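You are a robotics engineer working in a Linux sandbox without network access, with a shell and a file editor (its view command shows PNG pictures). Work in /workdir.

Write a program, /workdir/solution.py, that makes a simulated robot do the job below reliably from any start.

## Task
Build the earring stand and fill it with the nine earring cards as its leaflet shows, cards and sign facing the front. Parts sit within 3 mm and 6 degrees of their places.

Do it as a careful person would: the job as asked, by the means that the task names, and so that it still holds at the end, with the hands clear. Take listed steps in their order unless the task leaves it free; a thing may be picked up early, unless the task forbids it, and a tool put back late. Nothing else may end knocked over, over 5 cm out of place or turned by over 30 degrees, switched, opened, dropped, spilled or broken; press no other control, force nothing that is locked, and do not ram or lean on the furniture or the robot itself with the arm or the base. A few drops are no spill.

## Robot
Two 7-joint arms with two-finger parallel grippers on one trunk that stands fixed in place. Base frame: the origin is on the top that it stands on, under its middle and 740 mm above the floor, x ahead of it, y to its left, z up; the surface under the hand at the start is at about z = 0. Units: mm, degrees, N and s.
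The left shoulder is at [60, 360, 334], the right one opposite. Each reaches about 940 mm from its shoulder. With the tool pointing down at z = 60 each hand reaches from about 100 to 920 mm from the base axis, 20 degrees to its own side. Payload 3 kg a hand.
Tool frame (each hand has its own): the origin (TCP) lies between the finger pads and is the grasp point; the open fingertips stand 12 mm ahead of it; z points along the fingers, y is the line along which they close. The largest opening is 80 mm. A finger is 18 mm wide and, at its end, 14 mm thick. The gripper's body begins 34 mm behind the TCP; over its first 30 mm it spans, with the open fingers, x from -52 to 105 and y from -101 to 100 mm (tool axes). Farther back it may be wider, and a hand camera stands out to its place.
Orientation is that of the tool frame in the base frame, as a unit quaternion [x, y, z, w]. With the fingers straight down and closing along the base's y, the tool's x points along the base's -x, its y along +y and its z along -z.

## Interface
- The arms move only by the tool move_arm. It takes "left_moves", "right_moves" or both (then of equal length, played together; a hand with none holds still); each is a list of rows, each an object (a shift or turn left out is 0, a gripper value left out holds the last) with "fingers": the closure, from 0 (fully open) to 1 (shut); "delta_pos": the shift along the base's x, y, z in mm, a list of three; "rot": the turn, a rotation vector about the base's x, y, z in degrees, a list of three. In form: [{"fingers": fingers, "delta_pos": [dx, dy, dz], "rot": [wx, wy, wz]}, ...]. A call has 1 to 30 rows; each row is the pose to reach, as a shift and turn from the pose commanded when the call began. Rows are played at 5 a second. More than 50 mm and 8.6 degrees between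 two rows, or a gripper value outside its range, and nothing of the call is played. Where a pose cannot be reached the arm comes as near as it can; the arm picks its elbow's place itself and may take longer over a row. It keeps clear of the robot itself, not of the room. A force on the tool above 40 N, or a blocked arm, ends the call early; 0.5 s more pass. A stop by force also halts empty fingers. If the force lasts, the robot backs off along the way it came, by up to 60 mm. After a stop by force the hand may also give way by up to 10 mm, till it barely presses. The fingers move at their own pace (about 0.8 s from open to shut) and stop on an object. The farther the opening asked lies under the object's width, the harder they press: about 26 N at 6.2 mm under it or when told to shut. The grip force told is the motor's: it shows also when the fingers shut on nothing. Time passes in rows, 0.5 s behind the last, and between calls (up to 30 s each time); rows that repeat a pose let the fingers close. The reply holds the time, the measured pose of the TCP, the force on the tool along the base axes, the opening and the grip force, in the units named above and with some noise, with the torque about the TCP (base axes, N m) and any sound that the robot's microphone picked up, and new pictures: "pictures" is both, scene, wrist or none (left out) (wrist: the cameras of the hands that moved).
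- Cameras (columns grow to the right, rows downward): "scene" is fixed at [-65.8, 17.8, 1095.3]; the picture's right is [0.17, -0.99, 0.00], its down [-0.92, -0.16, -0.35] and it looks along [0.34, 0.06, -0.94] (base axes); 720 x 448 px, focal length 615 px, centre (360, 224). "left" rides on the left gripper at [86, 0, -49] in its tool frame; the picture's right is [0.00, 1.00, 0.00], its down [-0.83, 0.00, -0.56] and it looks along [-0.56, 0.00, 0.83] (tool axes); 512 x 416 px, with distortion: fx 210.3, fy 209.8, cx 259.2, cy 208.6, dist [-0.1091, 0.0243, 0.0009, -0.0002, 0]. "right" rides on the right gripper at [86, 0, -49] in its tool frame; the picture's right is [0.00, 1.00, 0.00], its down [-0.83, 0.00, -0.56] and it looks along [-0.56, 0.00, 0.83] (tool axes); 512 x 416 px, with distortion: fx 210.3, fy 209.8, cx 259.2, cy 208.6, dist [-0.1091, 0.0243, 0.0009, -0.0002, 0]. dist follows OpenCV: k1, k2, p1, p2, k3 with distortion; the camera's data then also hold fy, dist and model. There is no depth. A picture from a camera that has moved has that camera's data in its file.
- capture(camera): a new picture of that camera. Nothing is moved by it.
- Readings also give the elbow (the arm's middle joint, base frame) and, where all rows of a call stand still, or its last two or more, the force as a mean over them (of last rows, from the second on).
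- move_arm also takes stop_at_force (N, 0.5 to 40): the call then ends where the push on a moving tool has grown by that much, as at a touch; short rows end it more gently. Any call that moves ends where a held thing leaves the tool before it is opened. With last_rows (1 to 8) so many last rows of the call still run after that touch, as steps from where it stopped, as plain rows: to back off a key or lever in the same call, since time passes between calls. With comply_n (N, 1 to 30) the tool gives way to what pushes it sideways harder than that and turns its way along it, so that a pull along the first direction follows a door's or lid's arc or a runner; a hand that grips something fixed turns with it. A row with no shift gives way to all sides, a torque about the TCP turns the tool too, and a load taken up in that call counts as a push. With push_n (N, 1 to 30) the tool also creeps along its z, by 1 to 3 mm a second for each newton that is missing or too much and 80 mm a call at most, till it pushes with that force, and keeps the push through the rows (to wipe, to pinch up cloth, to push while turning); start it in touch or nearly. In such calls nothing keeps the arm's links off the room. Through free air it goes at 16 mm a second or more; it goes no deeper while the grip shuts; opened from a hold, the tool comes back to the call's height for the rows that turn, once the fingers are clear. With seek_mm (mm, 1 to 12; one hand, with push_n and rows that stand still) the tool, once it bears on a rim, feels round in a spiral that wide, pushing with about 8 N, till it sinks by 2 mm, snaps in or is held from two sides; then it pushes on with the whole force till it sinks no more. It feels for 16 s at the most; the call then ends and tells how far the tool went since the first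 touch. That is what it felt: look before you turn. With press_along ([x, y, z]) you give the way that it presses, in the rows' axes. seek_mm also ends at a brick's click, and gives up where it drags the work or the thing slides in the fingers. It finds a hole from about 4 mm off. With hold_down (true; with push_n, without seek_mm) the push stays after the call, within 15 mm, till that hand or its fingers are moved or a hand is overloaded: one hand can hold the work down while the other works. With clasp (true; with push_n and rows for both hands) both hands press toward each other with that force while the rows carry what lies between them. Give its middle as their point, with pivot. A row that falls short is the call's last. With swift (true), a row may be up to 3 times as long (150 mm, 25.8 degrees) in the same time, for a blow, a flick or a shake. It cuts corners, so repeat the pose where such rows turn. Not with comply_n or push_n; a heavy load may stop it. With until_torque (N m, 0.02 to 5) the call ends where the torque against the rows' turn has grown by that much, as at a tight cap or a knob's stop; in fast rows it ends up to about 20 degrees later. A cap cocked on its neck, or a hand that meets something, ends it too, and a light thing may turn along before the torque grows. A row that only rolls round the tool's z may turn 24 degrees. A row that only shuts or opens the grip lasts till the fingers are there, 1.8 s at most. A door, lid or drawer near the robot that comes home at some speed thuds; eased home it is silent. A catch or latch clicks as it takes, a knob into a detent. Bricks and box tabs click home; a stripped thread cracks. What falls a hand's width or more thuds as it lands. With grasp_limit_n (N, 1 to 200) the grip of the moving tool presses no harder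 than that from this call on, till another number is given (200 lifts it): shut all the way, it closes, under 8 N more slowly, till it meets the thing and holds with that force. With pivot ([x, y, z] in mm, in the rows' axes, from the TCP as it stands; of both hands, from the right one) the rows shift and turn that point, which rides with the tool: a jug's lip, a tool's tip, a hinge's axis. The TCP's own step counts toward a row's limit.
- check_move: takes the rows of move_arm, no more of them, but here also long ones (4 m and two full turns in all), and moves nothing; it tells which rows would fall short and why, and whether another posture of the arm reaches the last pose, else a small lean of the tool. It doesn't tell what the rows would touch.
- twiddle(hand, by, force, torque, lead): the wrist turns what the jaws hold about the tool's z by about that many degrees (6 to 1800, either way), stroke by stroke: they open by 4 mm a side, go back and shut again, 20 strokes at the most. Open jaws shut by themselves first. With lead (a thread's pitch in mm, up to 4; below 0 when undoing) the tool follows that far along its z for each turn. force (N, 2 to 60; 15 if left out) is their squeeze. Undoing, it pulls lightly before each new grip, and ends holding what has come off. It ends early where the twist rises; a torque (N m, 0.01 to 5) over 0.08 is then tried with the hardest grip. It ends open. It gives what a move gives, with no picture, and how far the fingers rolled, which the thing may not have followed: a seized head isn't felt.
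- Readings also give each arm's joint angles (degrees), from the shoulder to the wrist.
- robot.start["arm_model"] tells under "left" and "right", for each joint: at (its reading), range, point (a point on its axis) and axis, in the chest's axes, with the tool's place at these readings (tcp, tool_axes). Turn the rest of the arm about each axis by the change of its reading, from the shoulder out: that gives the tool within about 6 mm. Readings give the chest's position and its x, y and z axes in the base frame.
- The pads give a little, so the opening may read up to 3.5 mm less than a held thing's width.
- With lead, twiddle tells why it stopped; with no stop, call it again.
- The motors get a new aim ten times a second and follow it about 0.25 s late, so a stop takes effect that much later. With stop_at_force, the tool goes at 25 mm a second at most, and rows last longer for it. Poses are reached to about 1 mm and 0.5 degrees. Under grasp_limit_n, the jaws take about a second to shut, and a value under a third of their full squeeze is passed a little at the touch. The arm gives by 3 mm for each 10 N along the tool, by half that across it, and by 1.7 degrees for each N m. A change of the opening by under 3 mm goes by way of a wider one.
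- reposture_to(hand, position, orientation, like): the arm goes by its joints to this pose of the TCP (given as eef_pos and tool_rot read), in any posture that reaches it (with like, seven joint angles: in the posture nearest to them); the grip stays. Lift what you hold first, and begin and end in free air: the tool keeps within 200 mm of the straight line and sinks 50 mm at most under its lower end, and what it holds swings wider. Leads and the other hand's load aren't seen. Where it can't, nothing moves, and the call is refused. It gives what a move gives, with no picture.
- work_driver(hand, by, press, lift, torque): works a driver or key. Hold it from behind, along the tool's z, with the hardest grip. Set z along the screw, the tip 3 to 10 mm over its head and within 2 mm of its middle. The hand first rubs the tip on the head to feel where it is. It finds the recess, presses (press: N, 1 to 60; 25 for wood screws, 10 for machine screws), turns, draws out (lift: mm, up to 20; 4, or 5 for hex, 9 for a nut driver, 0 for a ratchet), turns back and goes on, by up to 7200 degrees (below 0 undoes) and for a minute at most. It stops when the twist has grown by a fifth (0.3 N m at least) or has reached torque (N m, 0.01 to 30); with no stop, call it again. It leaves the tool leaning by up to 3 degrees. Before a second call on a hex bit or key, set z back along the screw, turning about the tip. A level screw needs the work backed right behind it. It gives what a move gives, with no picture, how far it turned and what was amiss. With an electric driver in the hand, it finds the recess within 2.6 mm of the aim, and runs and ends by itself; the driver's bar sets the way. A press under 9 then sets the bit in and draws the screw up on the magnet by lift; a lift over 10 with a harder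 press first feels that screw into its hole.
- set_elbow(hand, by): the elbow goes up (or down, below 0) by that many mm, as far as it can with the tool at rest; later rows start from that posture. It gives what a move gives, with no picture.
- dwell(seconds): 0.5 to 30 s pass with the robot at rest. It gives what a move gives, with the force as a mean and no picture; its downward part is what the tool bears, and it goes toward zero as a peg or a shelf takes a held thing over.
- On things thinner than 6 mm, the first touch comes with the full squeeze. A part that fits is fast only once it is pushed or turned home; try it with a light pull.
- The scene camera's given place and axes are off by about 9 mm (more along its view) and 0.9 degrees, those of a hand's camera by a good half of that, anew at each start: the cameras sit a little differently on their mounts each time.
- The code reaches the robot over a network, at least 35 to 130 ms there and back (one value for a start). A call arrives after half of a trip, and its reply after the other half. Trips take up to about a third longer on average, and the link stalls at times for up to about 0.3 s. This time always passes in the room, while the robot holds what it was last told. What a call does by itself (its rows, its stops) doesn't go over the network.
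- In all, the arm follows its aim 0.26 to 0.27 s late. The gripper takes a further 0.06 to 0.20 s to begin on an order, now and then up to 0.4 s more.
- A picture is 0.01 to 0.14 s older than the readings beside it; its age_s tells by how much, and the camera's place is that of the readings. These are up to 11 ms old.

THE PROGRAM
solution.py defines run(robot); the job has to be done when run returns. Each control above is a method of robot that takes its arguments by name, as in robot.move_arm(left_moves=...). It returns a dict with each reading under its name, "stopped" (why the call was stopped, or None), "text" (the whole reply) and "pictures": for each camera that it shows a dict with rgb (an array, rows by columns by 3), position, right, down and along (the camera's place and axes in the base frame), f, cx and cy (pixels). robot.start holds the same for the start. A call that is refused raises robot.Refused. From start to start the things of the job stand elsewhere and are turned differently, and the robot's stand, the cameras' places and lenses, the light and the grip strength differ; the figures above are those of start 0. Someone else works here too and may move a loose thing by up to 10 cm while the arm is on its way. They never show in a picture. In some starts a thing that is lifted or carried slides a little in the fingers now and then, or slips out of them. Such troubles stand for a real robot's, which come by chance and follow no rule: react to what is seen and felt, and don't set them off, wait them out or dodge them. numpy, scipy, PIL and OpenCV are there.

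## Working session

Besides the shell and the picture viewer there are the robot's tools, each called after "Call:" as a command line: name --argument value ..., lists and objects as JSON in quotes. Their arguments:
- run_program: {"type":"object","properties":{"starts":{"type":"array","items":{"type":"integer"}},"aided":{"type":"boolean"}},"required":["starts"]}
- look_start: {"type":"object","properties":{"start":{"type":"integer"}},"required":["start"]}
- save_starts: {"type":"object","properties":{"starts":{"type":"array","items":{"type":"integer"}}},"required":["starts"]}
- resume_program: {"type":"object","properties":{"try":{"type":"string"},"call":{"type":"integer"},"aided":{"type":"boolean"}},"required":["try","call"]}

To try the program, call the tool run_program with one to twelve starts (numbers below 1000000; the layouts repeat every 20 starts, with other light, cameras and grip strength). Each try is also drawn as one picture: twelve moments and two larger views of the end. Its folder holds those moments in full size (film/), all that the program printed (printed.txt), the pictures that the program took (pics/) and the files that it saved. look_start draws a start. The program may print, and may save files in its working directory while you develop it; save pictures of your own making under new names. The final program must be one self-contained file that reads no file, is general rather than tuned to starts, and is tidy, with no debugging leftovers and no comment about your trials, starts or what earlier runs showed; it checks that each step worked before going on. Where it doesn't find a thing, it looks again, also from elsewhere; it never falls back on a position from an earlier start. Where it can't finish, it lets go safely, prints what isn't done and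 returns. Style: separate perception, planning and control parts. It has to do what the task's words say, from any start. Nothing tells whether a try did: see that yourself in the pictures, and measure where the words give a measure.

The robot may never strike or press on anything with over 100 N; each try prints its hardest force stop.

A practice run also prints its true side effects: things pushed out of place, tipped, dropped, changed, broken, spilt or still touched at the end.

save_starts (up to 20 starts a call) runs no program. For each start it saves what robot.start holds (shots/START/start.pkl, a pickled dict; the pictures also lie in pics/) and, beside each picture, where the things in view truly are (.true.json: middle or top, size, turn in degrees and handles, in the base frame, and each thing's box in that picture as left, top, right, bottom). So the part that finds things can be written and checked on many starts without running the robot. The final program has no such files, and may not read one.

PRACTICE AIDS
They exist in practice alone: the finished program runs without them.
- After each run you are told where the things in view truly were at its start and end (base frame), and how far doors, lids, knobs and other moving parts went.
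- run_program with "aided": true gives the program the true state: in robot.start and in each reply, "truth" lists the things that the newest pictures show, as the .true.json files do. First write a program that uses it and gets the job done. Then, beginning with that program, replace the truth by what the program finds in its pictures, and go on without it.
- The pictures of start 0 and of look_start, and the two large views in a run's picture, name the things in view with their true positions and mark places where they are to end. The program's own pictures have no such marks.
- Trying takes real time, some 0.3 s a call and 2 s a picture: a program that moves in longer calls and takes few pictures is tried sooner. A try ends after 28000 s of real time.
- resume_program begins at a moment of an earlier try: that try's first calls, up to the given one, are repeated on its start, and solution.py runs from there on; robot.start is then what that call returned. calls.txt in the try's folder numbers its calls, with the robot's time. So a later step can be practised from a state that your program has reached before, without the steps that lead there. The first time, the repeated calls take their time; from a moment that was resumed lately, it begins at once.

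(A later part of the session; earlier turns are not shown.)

Call:
run_program --starts '[42,43,54,57,51,40]' --aided true

```text
start 42: the program ran to its end; ended at 957 s after 525 calls; force stops 0; side effects: cn fill0 was pushed out of place; picture: runs/024_start42/film.png
truly, at the start (base frame, mm): stepped cheek middle [219.0, 249.0, 66.0], turned -86.0 degrees; sign post middle [319.0, 256.0, 112.0], turned -86.0 degrees; stepped cheek middle [222.0, 206.0, 66.0], turned -86.0 degrees; sign post middle [322.0, 212.0, 112.0], turned -86.0 degrees; slotted rail middle [370.0, 156.0, 10.0], turned 0.0 degrees; slotted rail middle [607.0, 181.0, 10.0], turned -20.0 degrees; slotted rail middle [317.0, 16.0, 10.0], turned -13.0 degrees; earring sign middle [381.0, 717.0, 18.0], turned -98.0 degrees; pink drop earring card middle [180.0, 690.0, 38.0], turned -76.0 degrees; daisy earring card middle [166.0, 747.0, 38.0], turned -76.0 degrees; pink drop earring card middle [223.0, 700.0, 38.0], turned -76.0 degrees; daisy earring card middle [209.0, 758.0, 38.0], turned -76.0 degrees; yellow hoop earring card middle [194.0, 632.0, 38.0], turned -76.0 degrees; daisy earring card middle [253.0, 769.0, 38.0], turned -76.0 degrees; yellow hoop earring card middle [237.0, 643.0, 38.0], turned -76.0 degrees; pink drop earring card middle [267.0, 711.0, 38.0], turned -76.0 degrees
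truly, at the end (base frame, mm): stepped cheek middle [197.0, -65.0, 3.0], turned 56.0 degrees; sign post middle [319.0, 256.0, 112.0], turned -86.0 degrees; stepped cheek middle [322.0, 527.0, 66.0], turned -90.0 degrees; sign post middle [322.0, 212.0, 112.0], turned -86.0 degrees; slotted rail middle [370.0, 156.0, 10.0], turned 0.0 degrees; slotted rail middle [607.0, 181.0, 10.0], turned -20.0 degrees; slotted rail middle [317.0, 16.0, 10.0], turned -13.0 degrees; earring sign middle [381.0, 717.0, 18.0], turned -98.0 degrees; pink drop earring card middle [180.0, 690.0, 38.0], turned -76.0 degrees; daisy earring card middle [166.0, 747.0, 38.0], turned -76.0 degrees; pink drop earring card middle [223.0, 700.0, 38.0], turned -76.0 degrees; daisy earring card middle [209.0, 758.0, 38.0], turned -76.0 degrees; yellow hoop earring card middle [194.0, 632.0, 38.0], turned -76.0 degrees; daisy earring card middle [253.0, 769.0, 38.0], turned -76.0 degrees; yellow hoop earring card middle [237.0, 643.0, 38.0], turned -76.0 degrees; pink drop earring card middle [267.0, 711.0, 38.0], turned -76.0 degrees
Stopping: the right cheek could not be set in
Not done: right cheek, bottom rail, middle rail, top rail, left card on the top rail, middle card on the top rail, right card on the top rail, left card on the middle rail, middle card on the middle rail, right card on the middle rail, left card on the bottom rail, middle card on the bottom rail, right card on the bottom rail, left post, right post, sign

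start 43: the program ran to its end; ended at 1316 s after 692 calls; force stops 0; side effects: none; picture: runs/024_start43/film.png
truly, at the start (base frame, mm): stepped cheek middle [325.0, -94.0, 66.0], turned -86.0 degrees; sign post middle [425.0, -88.0, 112.0], turned -86.0 degrees; stepped cheek middle [328.0, -138.0, 66.0], turned -86.0 degrees; sign post middle [428.0, -132.0, 112.0], turned -86.0 degrees; slotted rail middle [242.0, -202.0, 10.0], turned 4.0 degrees; slotted rail middle [316.0, -250.0, 10.0], turned 0.0 degrees; slotted rail middle [312.0, -334.0, 10.0], turned -17.0 degrees; earring sign middle [448.0, 297.0, 18.0], turned -102.0 degrees; pink drop earring card middle [251.0, 337.0, 38.0], turned -102.0 degrees; daisy earring card middle [263.0, 395.0, 38.0], turned -102.0 degrees; pink drop earring card middle [295.0, 328.0, 38.0], turned -102.0 degrees; daisy earring card middle [307.0, 385.0, 38.0], turned -102.0 degrees; yellow hoop earring card middle [239.0, 279.0, 38.0], turned -102.0 degrees; daisy earring card middle [351.0, 376.0, 38.0], turned -102.0 degrees; yellow hoop earring card middle [283.0, 270.0, 38.0], turned -102.0 degrees; pink drop earring card middle [339.0, 319.0, 38.0], turned -102.0 degrees
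truly, at the end (base frame, mm): stepped cheek middle [322.0, 177.0, 66.0], turned -90.0 degrees; sign post middle [400.0, 20.0, 112.0], turned -120.0 degrees; stepped cheek middle [322.0, -17.0, 66.0], turned -90.0 degrees; sign post middle [400.0, 140.0, 112.0], turned -60.0 degrees; slotted rail middle [321.0, 80.0, 89.0], turned 90.0 degrees; slotted rail middle [274.0, 80.0, 55.0], turned 90.0 degrees; slotted rail middle [369.0, 80.0, 123.0], turned 90.0 degrees; earring sign middle [401.0, 81.0, 216.0], turned -90.0 degrees; pink drop earring card middle [270.0, 138.0, 87.0], turned -90.0 degrees; daisy earring card middle [317.0, 138.0, 121.0], turned -90.0 degrees; pink drop earring card middle [364.0, 81.0, 155.0], turned -90.0 degrees; daisy earring card middle [270.0, 80.0, 87.0], turned -90.0 degrees; yellow hoop earring card middle [364.0, 21.0, 155.0], turned -90.0 degrees; daisy earring card middle [317.0, 22.0, 121.0], turned -90.0 degrees; yellow hoop earring card middle [364.0, 138.0, 155.0], turned -90.0 degrees; pink drop earring card middle [270.0, 21.0, 87.0], turned -90.0 degrees
left card on the bottom rail: the left arm finds no way
middle rail: no hand can bring a part there
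middle rail: no hand can bring a part there
middle rail: no hand can bring a part there
middle rail: no hand can bring a part there
middle rail: no hand can bring a part there
middle rail: no hand can bring a part there
middle rail: no hand can bring a part there
middle rail: no hand can bring a part there
middle rail: no hand can bring a part there
middle rail: no hand can bring a part there
middle rail: no hand can bring a part there
middle rail: no hand can bring a part there
middle rail: no hand can bring a part there
middle rail: no hand can bring a part there
middle rail: no hand can bring a part there
middle rail: no hand can bring a part there
middle rail: no hand can bring a part there
middle rail: no hand can bring a part there
middle rail: no hand can bring a part there
Stopping: the middle rail could not be set in
Not done: middle rail

start 54: the program ran to its end; ended at 2131 s after 1141 calls; force stops 0; side effects: none; picture: runs/024_start54/film.png
truly, at the start (base frame, mm): stepped cheek middle [203.0, 172.0, 66.0], turned -96.0 degrees; sign post middle [303.0, 162.0, 112.0], turned -96.0 degrees; stepped cheek middle [198.0, 129.0, 66.0], turned -96.0 degrees; sign post middle [298.0, 118.0, 112.0], turned -96.0 degrees; slotted rail middle [354.0, 71.0, 10.0], turned 0.0 degrees; slotted rail middle [336.0, -8.0, 10.0], turned -9.0 degrees; slotted rail middle [243.0, -116.0, 10.0], turned 1.0 degrees; earring sign middle [402.0, 629.0, 18.0], turned -96.0 degrees; pink drop earring card middle [230.0, 559.0, 38.0], turned -81.0 degrees; daisy earring card middle [221.0, 617.0, 38.0], turned -81.0 degrees; pink drop earring card middle [274.0, 566.0, 38.0], turned -81.0 degrees; daisy earring card middle [265.0, 624.0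, 38.0], turned -81.0 degrees; yellow hoop earring card middle [239.0, 500.0, 38.0], turned -81.0 degrees; daisy earring card middle [310.0, 631.0, 38.0], turned -81.0 degrees; yellow hoop earring card middle [283.0, 507.0, 38.0], turned -81.0 degrees; pink drop earring card middle [319.0, 572.0, 38.0], turned -81.0 degrees
truly, at the end (base frame, mm): stepped cheek middle [322.0, 233.0, 66.0], turned -90.0 degrees; sign post middle [302.0, 162.0, 112.0], turned -97.0 degrees; stepped cheek middle [321.0, 427.0, 66.0], turned -90.0 degrees; sign post middle [298.0, 118.0, 112.0], turned -96.0 degrees; slotted rail middle [321.0, 330.0, 89.0], turned 90.0 degrees; slotted rail middle [275.0, 330.0, 55.0], turned 90.0 degrees; slotted rail middle [368.0, 330.0, 123.0], turned -90.0 degrees; earring sign middle [402.0, 629.0, 18.0], turned -96.0 degrees; pink drop earring card middle [260.0, -121.0, 3.0], turned -90.0 degrees; daisy earring card middle [316.0, 389.0, 121.0], turned -90.0 degrees; pink drop earring card middle [364.0, 331.0, 155.0], turned -90.0 degrees; daisy earring card middle [270.0, 330.0, 87.0], turned -90.0 degrees; yellow hoop earring card middle [363.0, 389.0, 155.0], turned -90.0 degrees; daisy earring card middle [317.0, 270.0, 121.0], turned -90.0 degrees; yellow hoop earring card middle [317.0, 330.0, 121.0], turned -90.0 degrees; pink drop earring card middle [319.0, 573.0, 38.0], turned -81.0 degrees
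middle card on the middle rail: the fingers missed the hoop card
left card on the bottom rail: the left card on the bottom rail does not go in
left card on the bottom rail: the left card on the bottom rail does not go in
left card on the bottom rail: the left card on the bottom rail does not go in
left card on the bottom rail: the left card on the bottom rail does not go in
left card on the bottom rail: the right arm finds no way
left card on the bottom rail: the right arm finds no way
left card on the bottom rail: the right arm finds no way
left card on the bottom rail: the right arm finds no way
Stopping: 1886.844677313501 is not a number from -1500 to 1500
Not done: left card on the bottom rail, right card on the bottom rail, left post, right post, sign

start 57: the program ran to its end; ended at 1492 s after 803 calls; force stops 0; side effects: none; picture: runs/024_start57/film.png
truly, at the start (base frame, mm): stepped cheek middle [348.0, -144.0, 66.0], turned -79.0 degrees; sign post middle [446.0, -124.0, 112.0], turned -79.0 degrees; stepped cheek middle [357.0, -187.0, 66.0], turned -79.0 degrees; sign post middle [455.0, -167.0, 112.0], turned -79.0 degrees; slotted rail middle [355.0, -247.0, 10.0], turned 0.0 degrees; slotted rail middle [355.0, -296.0, 10.0], turned 0.0 degrees; slotted rail middle [359.0, -385.0, 10.0], turned -163.0 degrees; earring sign middle [441.0, 305.0, 18.0], turned -90.0 degrees; pink drop earring card middle [237.0, 328.0, 38.0], turned -112.0 degrees; daisy earring card middle [260.0, 383.0, 38.0], turned -112.0 degrees; pink drop earring card middle [279.0, 311.0, 38.0], turned -112.0 degrees; daisy earring card middle [301.0, 366.0, 38.0], turned -112.0 degrees; yellow hoop earring card middle [215.0, 273.0, 38.0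], turned -112.0 degrees; daisy earring card middle [343.0, 348.0, 38.0], turned -112.0 degrees; yellow hoop earring card middle [257.0, 256.0, 38.0], turned -112.0 degrees; pink drop earring card middle [321.0, 294.0, 38.0], turned -112.0 degrees
truly, at the end (base frame, mm): stepped cheek middle [322.0, -67.0, 66.0], turned -90.0 degrees; sign post middle [400.0, -30.0, 112.0], turned -90.0 degrees; stepped cheek middle [322.0, 127.0, 66.0], turned -90.0 degrees; sign post middle [400.0, 90.0, 112.0], turned -30.0 degrees; slotted rail middle [368.0, 30.0, 123.0], turned 90.0 degrees; slotted rail middle [322.0, 30.0, 89.0], turned -90.0 degrees; slotted rail middle [274.0, 30.0, 55.0], turned -90.0 degrees; earring sign middle [401.0, 30.0, 216.0], turned -90.0 degrees; pink drop earring card middle [270.0, 89.0, 87.0], turned -90.0 degrees; daisy earring card middle [317.0, 88.0, 121.0], turned -90.0 degrees; pink drop earring card middle [364.0, 30.0, 155.0], turned -90.0 degrees; daisy earring card middle [270.0, 30.0, 87.0], turned -90.0 degrees; yellow hoop earring card middle [364.0, 89.0, 155.0], turned -90.0 degrees; daisy earring card middle [317.0, -29.0, 121.0], turned -90.0 degrees; yellow hoop earring card middle [365.0, -29.0, 155.0], turned -90.0 degrees; pink drop earring card middle [270.0, -28.0, 87.0], turned -90.0 degrees
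left card on the bottom rail: the left arm finds no way
left card on the bottom rail: the left arm finds no way
left card on the bottom rail: the left arm finds no way
The stand is built and filled.

start 51: the program ran to its end; ended at 1277 s after 649 calls; force stops 0; side effects: none; picture: runs/024_start51/film.png
truly, at the start (base frame, mm): stepped cheek middle [188.0, -125.0, 66.0], turned -81.0 degrees; sign post middle [287.0, -109.0, 112.0], turned -81.0 degrees; stepped cheek middle [195.0, -168.0, 66.0], turned -81.0 degrees; sign post middle [294.0, -153.0, 112.0], turned -81.0 degrees; slotted rail middle [540.0, 16.0, 10.0], turned 65.0 degrees; slotted rail middle [494.0, -152.0, 10.0], turned 175.0 degrees; slotted rail middle [443.0, -222.0, 10.0], turned 1.0 degrees; earring sign middle [410.0, 325.0, 18.0], turned -90.0 degrees; pink drop earring card middle [248.0, 371.0, 38.0], turned -105.0 degrees; daisy earring card middle [264.0, 428.0, 38.0], turned -105.0 degrees; pink drop earring card middle [291.0, 360.0, 38.0], turned -105.0 degrees; daisy earring card middle [307.0, 416.0, 38.0], turned -105.0 degrees; yellow hoop earring card middle [232.0, 315.0, 38.0], turned -105.0 degrees; daisy earring card middle [350.0, 405.0, 38.0], turned -105.0 degrees; yellow hoop earring card middle [276.0, 303.0, 38.0], turned -105.0 degrees; pink drop earring card middle [335.0, 348.0, 38.0], turned -105.0 degrees
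truly, at the end (base frame, mm): stepped cheek middle [272.0, -17.0, 66.0], turned -90.0 degrees; sign post middle [350.0, 20.0, 112.0], turned -91.0 degrees; stepped cheek middle [272.0, 177.0, 66.0], turned -90.0 degrees; sign post middle [350.0, 140.0, 112.0], turned -61.0 degrees; slotted rail middle [272.0, 80.0, 89.0], turned 90.0 degrees; slotted rail middle [224.0, 80.0, 55.0], turned -90.0 degrees; slotted rail middle [318.0, 80.0, 123.0], turned 90.0 degrees; earring sign middle [410.0, 325.0, 18.0], turned -90.0 degrees; pink drop earring card middle [314.0, 79.0, 155.0], turned -90.0 degrees; daisy earring card middle [267.0, 140.0, 121.0], turned -90.0 degrees; pink drop earring card middle [220.0, 22.0, 87.0], turned -90.0 degrees; daisy earring card middle [267.0, 22.0, 121.0], turned -90.0 degrees; yellow hoop earring card middle [267.0, 80.0, 121.0], turned -90.0 degrees; daisy earring card middle [220.0, 81.0, 87.0], turned -90.0 degrees; yellow hoop earring card middle [314.0, 21.0, 155.0], turned -90.0 degrees; pink drop earring card middle [220.0, 139.0, 87.0], turned -90.0 degrees
right post: the left arm finds no way
sign: no hand can bring a part there
sign: no hand can bring a part there
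sign: no hand can bring a part there
sign: no hand can bring a part there
sign: no hand can bring a part there
sign: no hand can bring a part there
sign: no hand can bring a part there
sign: no hand can bring a part there
sign: no hand can bring a part there
sign: no hand can bring a part there
sign: no hand can bring a part there
sign: no hand can bring a part there
sign: no hand can bring a part there
sign: no hand can bring a part there
sign: no hand can bring a part there
sign: no hand can bring a part there
sign: no hand can bring a part there
sign: no hand can bring a part there
sign: no hand can bring a part there
sign: no hand can bring a part there
Stopping: the sign could not be set in
Not done: sign

start 40: the program ran to its end; ended at 1285 s after 683 calls; force stops 0; side effects: none; picture: runs/024_start40/film.png
truly, at the start (base frame, mm): stepped cheek middle [282.0, -97.0, 66.0], turned -85.0 degrees; sign post middle [381.0, -88.0, 112.0], turned -85.0 degrees; stepped cheek middle [285.0, -141.0, 66.0], turned -85.0 degrees; sign post middle [385.0, -132.0, 112.0], turned -85.0 degrees; slotted rail middle [346.0, -209.0, 10.0], turned -1.0 degrees; slotted rail middle [391.0, -254.0, 10.0], turned 2.0 degrees; slotted rail middle [287.0, -339.0, 10.0], turned 11.0 degrees; earring sign middle [428.0, 361.0, 18.0], turned -107.0 degrees; pink drop earring card middle [235.0, 308.0, 38.0], turned -87.0 degrees; daisy earring card middle [231.0, 367.0, 38.0], turned -87.0 degrees; pink drop earring card middle [280.0, 311.0, 38.0], turned -87.0 degrees; daisy earring card middle [276.0, 370.0, 38.0], turned -87.0 degrees; yellow hoop earring card middle [238.0, 249.0, 38.0], turned -87.0 degrees; daisy earring card middle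 [321.0, 372.0, 38.0], turned -87.0 degrees; yellow hoop earring card middle [283.0, 252.0, 38.0], turned -87.0 degrees; pink drop earring card middle [324.0, 313.0, 38.0], turned -87.0 degrees
truly, at the end (base frame, mm): stepped cheek middle [322.0, -17.0, 66.0], turned -90.0 degrees; sign post middle [400.0, 140.0, 112.0], turned -60.0 degrees; stepped cheek middle [322.0, 177.0, 66.0], turned -90.0 degrees; sign post middle [400.0, 20.0, 112.0], turned -90.0 degrees; slotted rail middle [368.0, 80.0, 123.0], turned 90.0 degrees; slotted rail middle [321.0, 80.0, 89.0], turned 90.0 degrees; slotted rail middle [274.0, 80.0, 55.0], turned -90.0 degrees; earring sign middle [401.0, 81.0, 216.0], turned -90.0 degrees; pink drop earring card middle [364.0, 80.0, 155.0], turned -90.0 degrees; daisy earring card middle [317.0, 139.0, 121.0], turned -90.0 degrees; pink drop earring card middle [270.0, 139.0, 87.0], turned -90.0 degrees; daisy earring card middle [317.0, 21.0, 121.0], turned -90.0 degrees; yellow hoop earring card middle [364.0, 139.0, 155.0], turned -90.0 degrees; daisy earring card middle [270.0, 80.0, 87.0], turned -90.0 degrees; yellow hoop earring card middle [364.0, 21.0, 155.0], turned -90.0 degrees; pink drop earring card middle [270.0, 21.0, 87.0], turned -90.0 degrees
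The stand is built and filled.
```

```bash
cd /workdir && wc -l dev/src/*.py dev/x_*.py && ls runs | tail -8
```

```text
   184 dev/src/00_geometry.py
   173 dev/src/10_shapes.py
    86 dev/src/20_views.py
   216 dev/src/21_fit.py
   220 dev/src/22_find.py
   156 dev/src/30_kinematics.py
   178 dev/src/31_routes.py
   122 dev/src/32_grasps.py
    80 dev/src/33_places.py
   183 dev/src/34_transfers.py
   170 dev/src/40_control.py
   147 dev/src/50_survey.py
   205 dev/src/51_build.py
    63 dev/x_debug.py
    37 dev/x_job.py
     7 dev/x_one.py
    35 dev/x_probe.py
     8 dev/x_survey.py
    31 dev/x_tmp.py
  2301 total
022_start0
023_start1
024_start40
024_start42
024_start43
024_start51
024_start54
024_start57
```

```bash
cd /workdir && cat dev/src/51_build.py dev/src/50_survey.py
```

```text
# The fingers keep a part flat between them, but it may slide and turn in that plane. By its edges it may twist too.
HELD_SPREAD = (0.7, 0.04, 0.7, 0.06, 0.5, 0.06)
EDGEWISE_SPREAD = (1.2, 0.1, 0.7, 0.4, 1.2, 0.4)
SEATED_SPREAD = (0.6, 0.6, 0.8, 1.0, 1.0, 0.6)
NUDGES = ((0, 0), (0, 0), (0, 0), (0.8, 0.8), (-0.8, -0.8), (0.8, -0.8), (-0.8, 0.8))
MOST_ACTIONS = 20


class Builder:
    """Fills the places of the stand in the leaflet's order. `touched` is the part that a hand was last at,
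    until it has been seen at rest again."""

    def __init__(self, driver):
        self.driver, self.scene, self.survey = driver, driver.scene, Survey(driver)
        self.base, self.steps = None, leaflet_steps(None)
        self.touched, self.hold, self.failures = None, None, []

    def fetch(self, part, arm, grasp, reach):
        """Looks at the part from right above it and takes it up, unless it has been moved."""
        driver = self.driver
        driver.make_way_for(arm)
        driver.set_fingers(arm, grasp.opening)
        driver.go(arm, reach.postures[0])
        if not self.survey.is_in_place(part, [driver.clear_look(arm)]):
            return
        self.touched, tool = part, gripping_pose(part, grasp)
        hover = reach.tools[0] @ inverse(reach.tools[1]) @ tool
        by_the_tips = carry(inverse(tool), part.corners)[:, 2].min() > 4
        driver.set_fingers(arm, grasp.opening)
        try:
            for pose, pace in ((raised(tool, 28), 5), (backed_off(tool, -4 * by_the_tips), 2.5)):
                if driver.glide(arm, pose, pace, guard=4) and (inverse(tool) @ arm.tool)[2, 3] < -2.5:
                    raise Trouble(f"the fingers met something over the {part.name}")
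            driver.grip(arm, part, grasp)
        finally:
            driver.glide(arm, hover)

    def measure_load(self, arm, views, anchors=()):
        """Finds how the part lies in the fingers. Tells whether that is about as it was thought to."""
        part, thought = arm.load, arm.grip
        freedom = Freedom([part], arm.tool, EDGEWISE_SPREAD if arm.grasp.edgewise else HELD_SPREAD)
        if locate(freedom, views, self.scene.things, anchors, (0, 2, 6, 14, 14)) < FOUND / 2:
            raise Trouble(f"the {part.name} can't be made out in the fingers")
        settle_flip(part, views, self.scene.things, margin=0.35)
        arm.grip = inverse(arm.tool) @ part.pose
        return max(apart(inverse(thought), inverse(arm.grip))) < 6

    def hand_over(self, giver, grasp, give, take):
        driver, taker, part = self.driver, self.scene.partner(giver), giver.load
        driver.make_way_for(giver)
        driver.go(giver, give.postures[1])
        lookers = [giver] + [taker] * driver.aim_camera(taker, face_sights(part), [part])
        views = [driver.clear_look(looker) for looker in lookers]
        if not self.measure_load(giver, views):
            return
        driver.set_fingers(taker, grasp.opening)
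        driver.go(taker, take.postures[0])
        if not self.measure_load(giver, views[1:] + [driver.clear_look(looker) for looker in (taker, giver)]):
            return
        tool = part.pose @ grasp.pose
        driver.set_fingers(taker, grasp.opening)
        try:
            if any(driver.glide(taker, backed_off(tool, distance), 3, guard=3) for distance in (35, 0)):
                raise Trouble(f"the {taker.hand} hand met something on its way to the {part.name}")
            driver.grip(taker, part, grasp)
            driver.release(giver, part)
        finally:
            empty = taker if giver.load else giver
            driver.glide(empty, backed_off(empty.aim, BACK_OFF))

    def lower(self, arm, place, offset):
        """Lowers the part into its place until it bears. Tells whether that is on its seat."""
        driver, handling, part = self.driver, HANDLING[place.shape], arm.load
        first, *way = [shift(*offset) @ pose @ inverse(arm.grip @ place.turn_of(part)) for pose in place.way_in()]
        if driver.glide(arm, first, 4, handling.push):
            return False
        if any(driver.glide(arm, tool, 1.5, handling.push) for tool in way) and place.height_of(part) > 1.5:
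            driver.circle_down(arm)
            driver.glide(arm, way[-1], 1.5, handling.push / 2)
        return place.height_of(part) < 1.5

    def insert(self, arm, place, lookers):
        """Measures the part against the stand and sets it in, over and over until it sits; then lets go.
        Tells whether it got that far, which it doesn't if the stand or the part have shifted."""
        driver, part, hover, drift = self.driver, arm.load, arm.aim, np.zeros(2)
        for nudge in NUDGES:
            views = [driver.clear_look(looker) for looker in lookers]
            if not self.survey.is_in_place(self.base, views):
                return False
            for bearer in place.bearers:
                self.measure_seated(bearer.part, views, (0, 1))
            if not self.measure_load(arm, views, self.scene.group(self.base)):
                return False
            try:
                if self.lower(arm, place, nudge - drift):
                    driver.release(arm, part)
                    driver.glide(arm, between(arm.aim, hover, 0.25))
                    return True
                drift = 0.6 * ((arm.tool - arm.aim) @ arm.grip)[:2, 3]
            finally:
                driver.glide(arm, hover, 4)
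        raise Trouble(f"the {place.name} does not go in")

    def measure_seated(self, part, views, widenings=WIDER):
        stand = [thing for thing in self.scene.group(self.base) if thing is not part]
        return locate(Freedom([part], part.pose, SEATED_SPREAD), views, self.scene.things, stand, widenings) > FOUND

    def accept(self, place):
        """Counts the place as filled if the part that was just seen at rest sits in it."""
        part, self.touched = self.touched, None
        if place.holds(part):
            place.part, part.carrier = part, self.base

    def deliver(self, arm, place, reach):
        driver, part, partner = self.driver, arm.load, self.scene.partner(arm)
        driver.make_way_for(arm)
        driver.go(arm, reach.postures[0])
        watched = any(driver.aim_camera(partner, place.sights(*wish), [part], reach.postures) for wish in ((1, 20), (1.5, 35)))
        lookers = [arm] + [partner] * watched
        if self.insert(arm, place, lookers):
            part.pose = place.at_rest()
            if self.measure_seated(part, [driver.clear_look(looker) for looker in lookers]) and place.holds(part):
                self.accept(place)

    def set_down(self, arm):
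        """Lowers the load onto a free stretch of the table and lets go of it."""
        driver, part = self.driver, arm.load
        driver.make_way_for(arm)
        for reach in itertools.islice(ways_down(self.scene, arm), 4):
            if driver.travel(arm, reach.postures[0]):
                driver.glide(arm, shift(z=-15) @ reach.tools[1], 3, guard=3)
                driver.release(arm, part)
                driver.glide(arm, reach.tools[0])
                return
        raise Trouble(f"there is nowhere to set the {part.name} down")

    def advance(self, place):
        """Takes the next action that brings a part nearer to the place."""
        if arm := self.scene.loaded_arm():
            self.hold = arm.load, arm, arm.grasp
            relay = Relay(self.scene, arm.load, place, self.failures)
            hopeful = self.failures.count(self.hold) < 4
            if handover := hopeful and relay.handover(arm):
                self.hand_over(arm, *handover)
            elif reach := hopeful and relay.delivery(arm):
                self.deliver(arm, place, reach)
            else:
                self.set_down(arm)
        elif self.touched:
            self.survey.find_fallen(self.touched, [place.at_rest()])
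            self.accept(place)
        elif option := next(fetches_for(self.scene, place, self.failures), None):
            self.hold = option[1][:3]
            self.fetch(*option[1])
        else:
            raise Trouble("no hand can bring a part there")

    def fill(self, place):
        for _ in range(MOST_ACTIONS):
            try:
                self.advance(place)
            except Trouble as trouble:
                print(f"{place.name}: {trouble}")
                self.failures.append(self.hold)
            if place.part:
                return
        raise Trouble(f"the {place.name} could not be set in")

    def inspect(self):
        """Looks the whole stand over, and fills a place again if its part no longer sits there."""
        views = list(self.survey.looks_at(self.base.middle + 100 * Z, 300, ((35, 35), (-35, 35)), self.scene.things))
        self.survey.is_in_place(self.base, views)
        for place in itertools.chain(*self.steps):
            if not (self.measure_seated(place.part, views, (0, 1, 3)) and place.holds(place.part)):
                self.touched, place.part.carrier, place.part = place.part, None, None
                self.fill(place)

    def run(self):
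        self.base = self.survey.run()
        self.steps = leaflet_steps(self.base)
        for step in self.steps:
            for place in easiest_order(self.scene, step)[1]:
                self.fill(place)
        self.inspect()

    def wind_up(self):
        """Sets down what is still held, takes the hands clear and tells what isn't done."""
        with contextlib.suppress(Trouble):
            if arm := self.scene.loaded_arm():
                self.set_down(arm)
        for arm in self.scene.arms.values():
            with contextlib.suppress(Trouble):
                self.driver.make_way_for(arm)
        missing = [place.name for place in itertools.chain(*self.steps) if not place.part]
        print("Not done: " + ", ".join(missing) if missing else "The stand is built and filled.")


def run(robot):
    builder = Builder(Driver(robot))
    try:
        builder.run()
    except (Trouble, robot.Refused) as trouble:
        print(f"Stopping: {trouble}")
    finally:
        builder.wind_up()
# ======================================================================================================
# The job
# ======================================================================================================

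# Until the table has been seen, the arms keep out of where the tallest parts and the leaflets could be.
UNSEEN = Solids.boxes([(190, 900, -1000, 1000, 0, 225), (550, 900, -1000, 1000, 0, 285)])
KIT = {BASE: 1, HOLDER: 1, RACK: 1, RAIL: 3, SIGN: 1}
WIDER = (0, 1, 3, 8, 8)
ALL_ROUND = ((0, 85), (70, 50), (-70, 50), (180, 55))


class Survey:
    """Finds the kit, the leaflets and how the cameras sit on the hands, and finds things again that have moved."""

    def __init__(self, driver):
        self.driver, self.scene, self.views = driver, driver.scene, []
        self.mounts = [arm.mount for arm in self.scene.arms.values()]

    def take(self, sights_of):
        """Each arm in turn takes the pictures that sights_of(arm) wishes for."""
        views = []
        for arm in sorted(self.scene.arms.values(), key=lambda arm: -length(arm.joints - PARKED)):
            self.driver.make_way_for(arm)
            views += [self.driver.clear_look(arm) for sight in sights_of(arm) if self.driver.aim_camera(arm, [sight])]
        self.views += views
        return views

    def overview(self, x, ys):
        self.take(lambda arm: [Sight((x, y * arm.side, 0), 0, 90, 440, swing=10, roll_cost=2) for y in ys])

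    def circle(self, base, wishes):
        def sights(arm):
            ahead = base.middle - arm.chain.shoulder
            azimuth = np.degrees(np.arctan2(ahead[1], ahead[0]))
            return [Sight(carry(base.pose, BASE.corners[1::2] + 2 * Z), azimuth + swung, dip, distance, 20, roll, 4)
                    for swung, dip, distance, roll in wishes]
        return self.take(sights)

    def missing(self, shape):
        return KIT[shape] - sum(thing.shape is shape for thing in self.scene.things)

    def find_all(self, shapes):
        """Finds the things of these shapes, looking from further places while one is missing."""
        builders = {BASE: base_at, HOLDER: holder_at, RACK: lambda pose: rack_at(pose, self.views),
                    RAIL: lambda pose: [Thing("rail", RAIL, pose)], SIGN: lambda pose: [Thing("sign", SIGN, pose)]}
        for x, ys in ((0, ()), (300, (700, 370, 40)), (520, (650, 330, 10))):
            if ys:
                self.overview(x, ys)
            chart = Chart(self.views)
            for shape in shapes:
                spots = chart.spots(shape)
                for _ in range(self.missing(shape)):
                    yaws = (0, 180) if shape is HOLDER else (0,)
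                    self.scene.things += find(builders[shape], spots, self.views, self.scene.things, yaws)
            if not any(map(self.missing, shapes)):
                return
        raise Trouble("a part of the kit was not found")

    def looks_at(self, point, distance, directions, subjects):
        """Yields a picture of the point from each direction (azimuth and dip), by the hand that gets there best."""
        for direction in directions:
            sight = Sight(point, *direction, distance)
            costs = {arm: cost_of(next(viewpoints(self.scene, arm, sight, subjects, [PARKED]), [np.inf])) + 9 * bool(arm.load)
                     for arm in self.scene.arms.values()}
            for arm in sorted(costs, key=costs.get):
                self.driver.make_way_for(arm)
                if self.driver.aim_camera(arm, [sight], subjects):
                    yield self.driver.clear_look(arm)
                    break

    def is_in_place(self, thing, views):
        """Finds the thing's group again, in these pictures or else in new ones. Tells whether it is where it was."""
        group, before = self.scene.group(thing), thing.pose
        freedom = Freedom(group, shift(*group[0].middle[:2]), on_table(3, 1.5))
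        if locate(freedom, views, self.scene.things, widenings=WIDER) < FOUND:
            self.find_moved(thing)
            return False
        return max(apart(before, thing.pose)) < 5

    def find_moved(self, thing):
        """Finds the group of a thing that has been moved on the table."""
        group = self.scene.group(thing)
        carrier, others = group[0], [other for other in self.scene.things if other not in group]
        attitude = turn(z=-heading(carrier.pose)) @ shift(*-carrier.pose[:3, 3]) @ carrier.pose

        def build(pose):
            return [replace(member, pose=pose @ inverse(carrier.pose) @ member.pose) for member in group]

        views = []
        for view in self.looks_at(carrier.middle, 350, ALL_ROUND, self.scene.things):
            views.append(view)
            chart = Chart(views, carrier.middle[:2] - 280, carrier.middle[:2] + 280)
            spots = (min(spot, spun(spot, 180), key=lambda pose: apart(pose, carrier.pose)[1])
                     for spot in chart.spots(carrier.shape, attitude))
            found = find(build, spots, views, others)
            if found:
                for member, copy in zip(group, found):
                    member.pose = copy.pose
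                return
        if carrier.shape not in HANDLING:
            raise Trouble(f"the {carrier.name} is not to be found")
        self.find_fallen(thing)

    def find_fallen(self, part, guesses=()):
        """Finds a part that may lie or lean anyhow, and then measures it from nearby."""
        things, views = self.scene.things, []
        others = [thing for thing in things if thing is not part]
        for distance in (240, 420):
            views += self.looks_at(part.middle, distance, ALL_ROUND, things)
            chart = Chart(views, part.middle[:2] - 1.2 * distance, part.middle[:2] + 1.2 * distance)
            poses = itertools.chain([part.pose, *guesses], likely_poses(part, chart, others, self.scene.fixtures))
            if views and locate_freely(part, poses, views, things):
                near = list(self.looks_at(part.middle, 130 + part.shape.size.max() / 3, ALL_ROUND[:3], [part]))
                refine([Freedom([part], shift(*part.middle), ANYHOW)], near + views, things)
                settle_flip(part, near + views, things, margin=0.1)
                return
        raise Trouble(f"the {part.name} is not to be found")

    def read_sign(self, sign):
        """Looks at the sign's sides until it is clear which one is lettered."""
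        directions = [(heading(sign.pose) + azimuth, 45) for azimuth in (0, 180, 35, 145)]
        views = []
        for view in self.looks_at(carry(sign.pose, SIGN.inner[:12]), 190, directions, [sign]):
            if self.is_in_place(sign, [view]):
                views.append(view)
            if settle_flip(sign, views, self.scene.things, margin=0.02) > 0.2:
                return

    def run(self):
        scene = self.scene
        first = [self.driver.view_in(self.driver.robot.start, arm) for arm in scene.arms.values()]
        scene.fixtures = Solids.join([fixtures(Chart(first).far_edge() - 15), UNSEEN])
        self.overview(410, (560, 170))
        self.find_all([BASE])
        base = scene.things[0]
        self.circle(base, ((0, 80, 340, 90), (0, 75, 340, 270), (0, 65, 420, 0)))
        for _ in range(2):
            calibrate(base, self.views, self.mounts)
        chart = Chart(self.views)
        scene.things += chart.leaflets()
        self.find_all([HOLDER, RACK, RAIL, SIGN])
        known = Solids.join([solids_of(scene.things), *(Solids.balls(arm.chain.foot()) for arm in scene.arms.values())])
        scene.fixtures = Solids.join([fixtures(chart.far_edge() - 5), chart.clutter(known)])
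        self.circle(base, ((-40, 45, 200, 180), (0, 75, 170, 90), (40, 45, 200, 180)))
        calibrate(base, self.views, self.mounts)
        self.read_sign(next(thing for thing in scene.things if thing.shape is SIGN))
        return base
```

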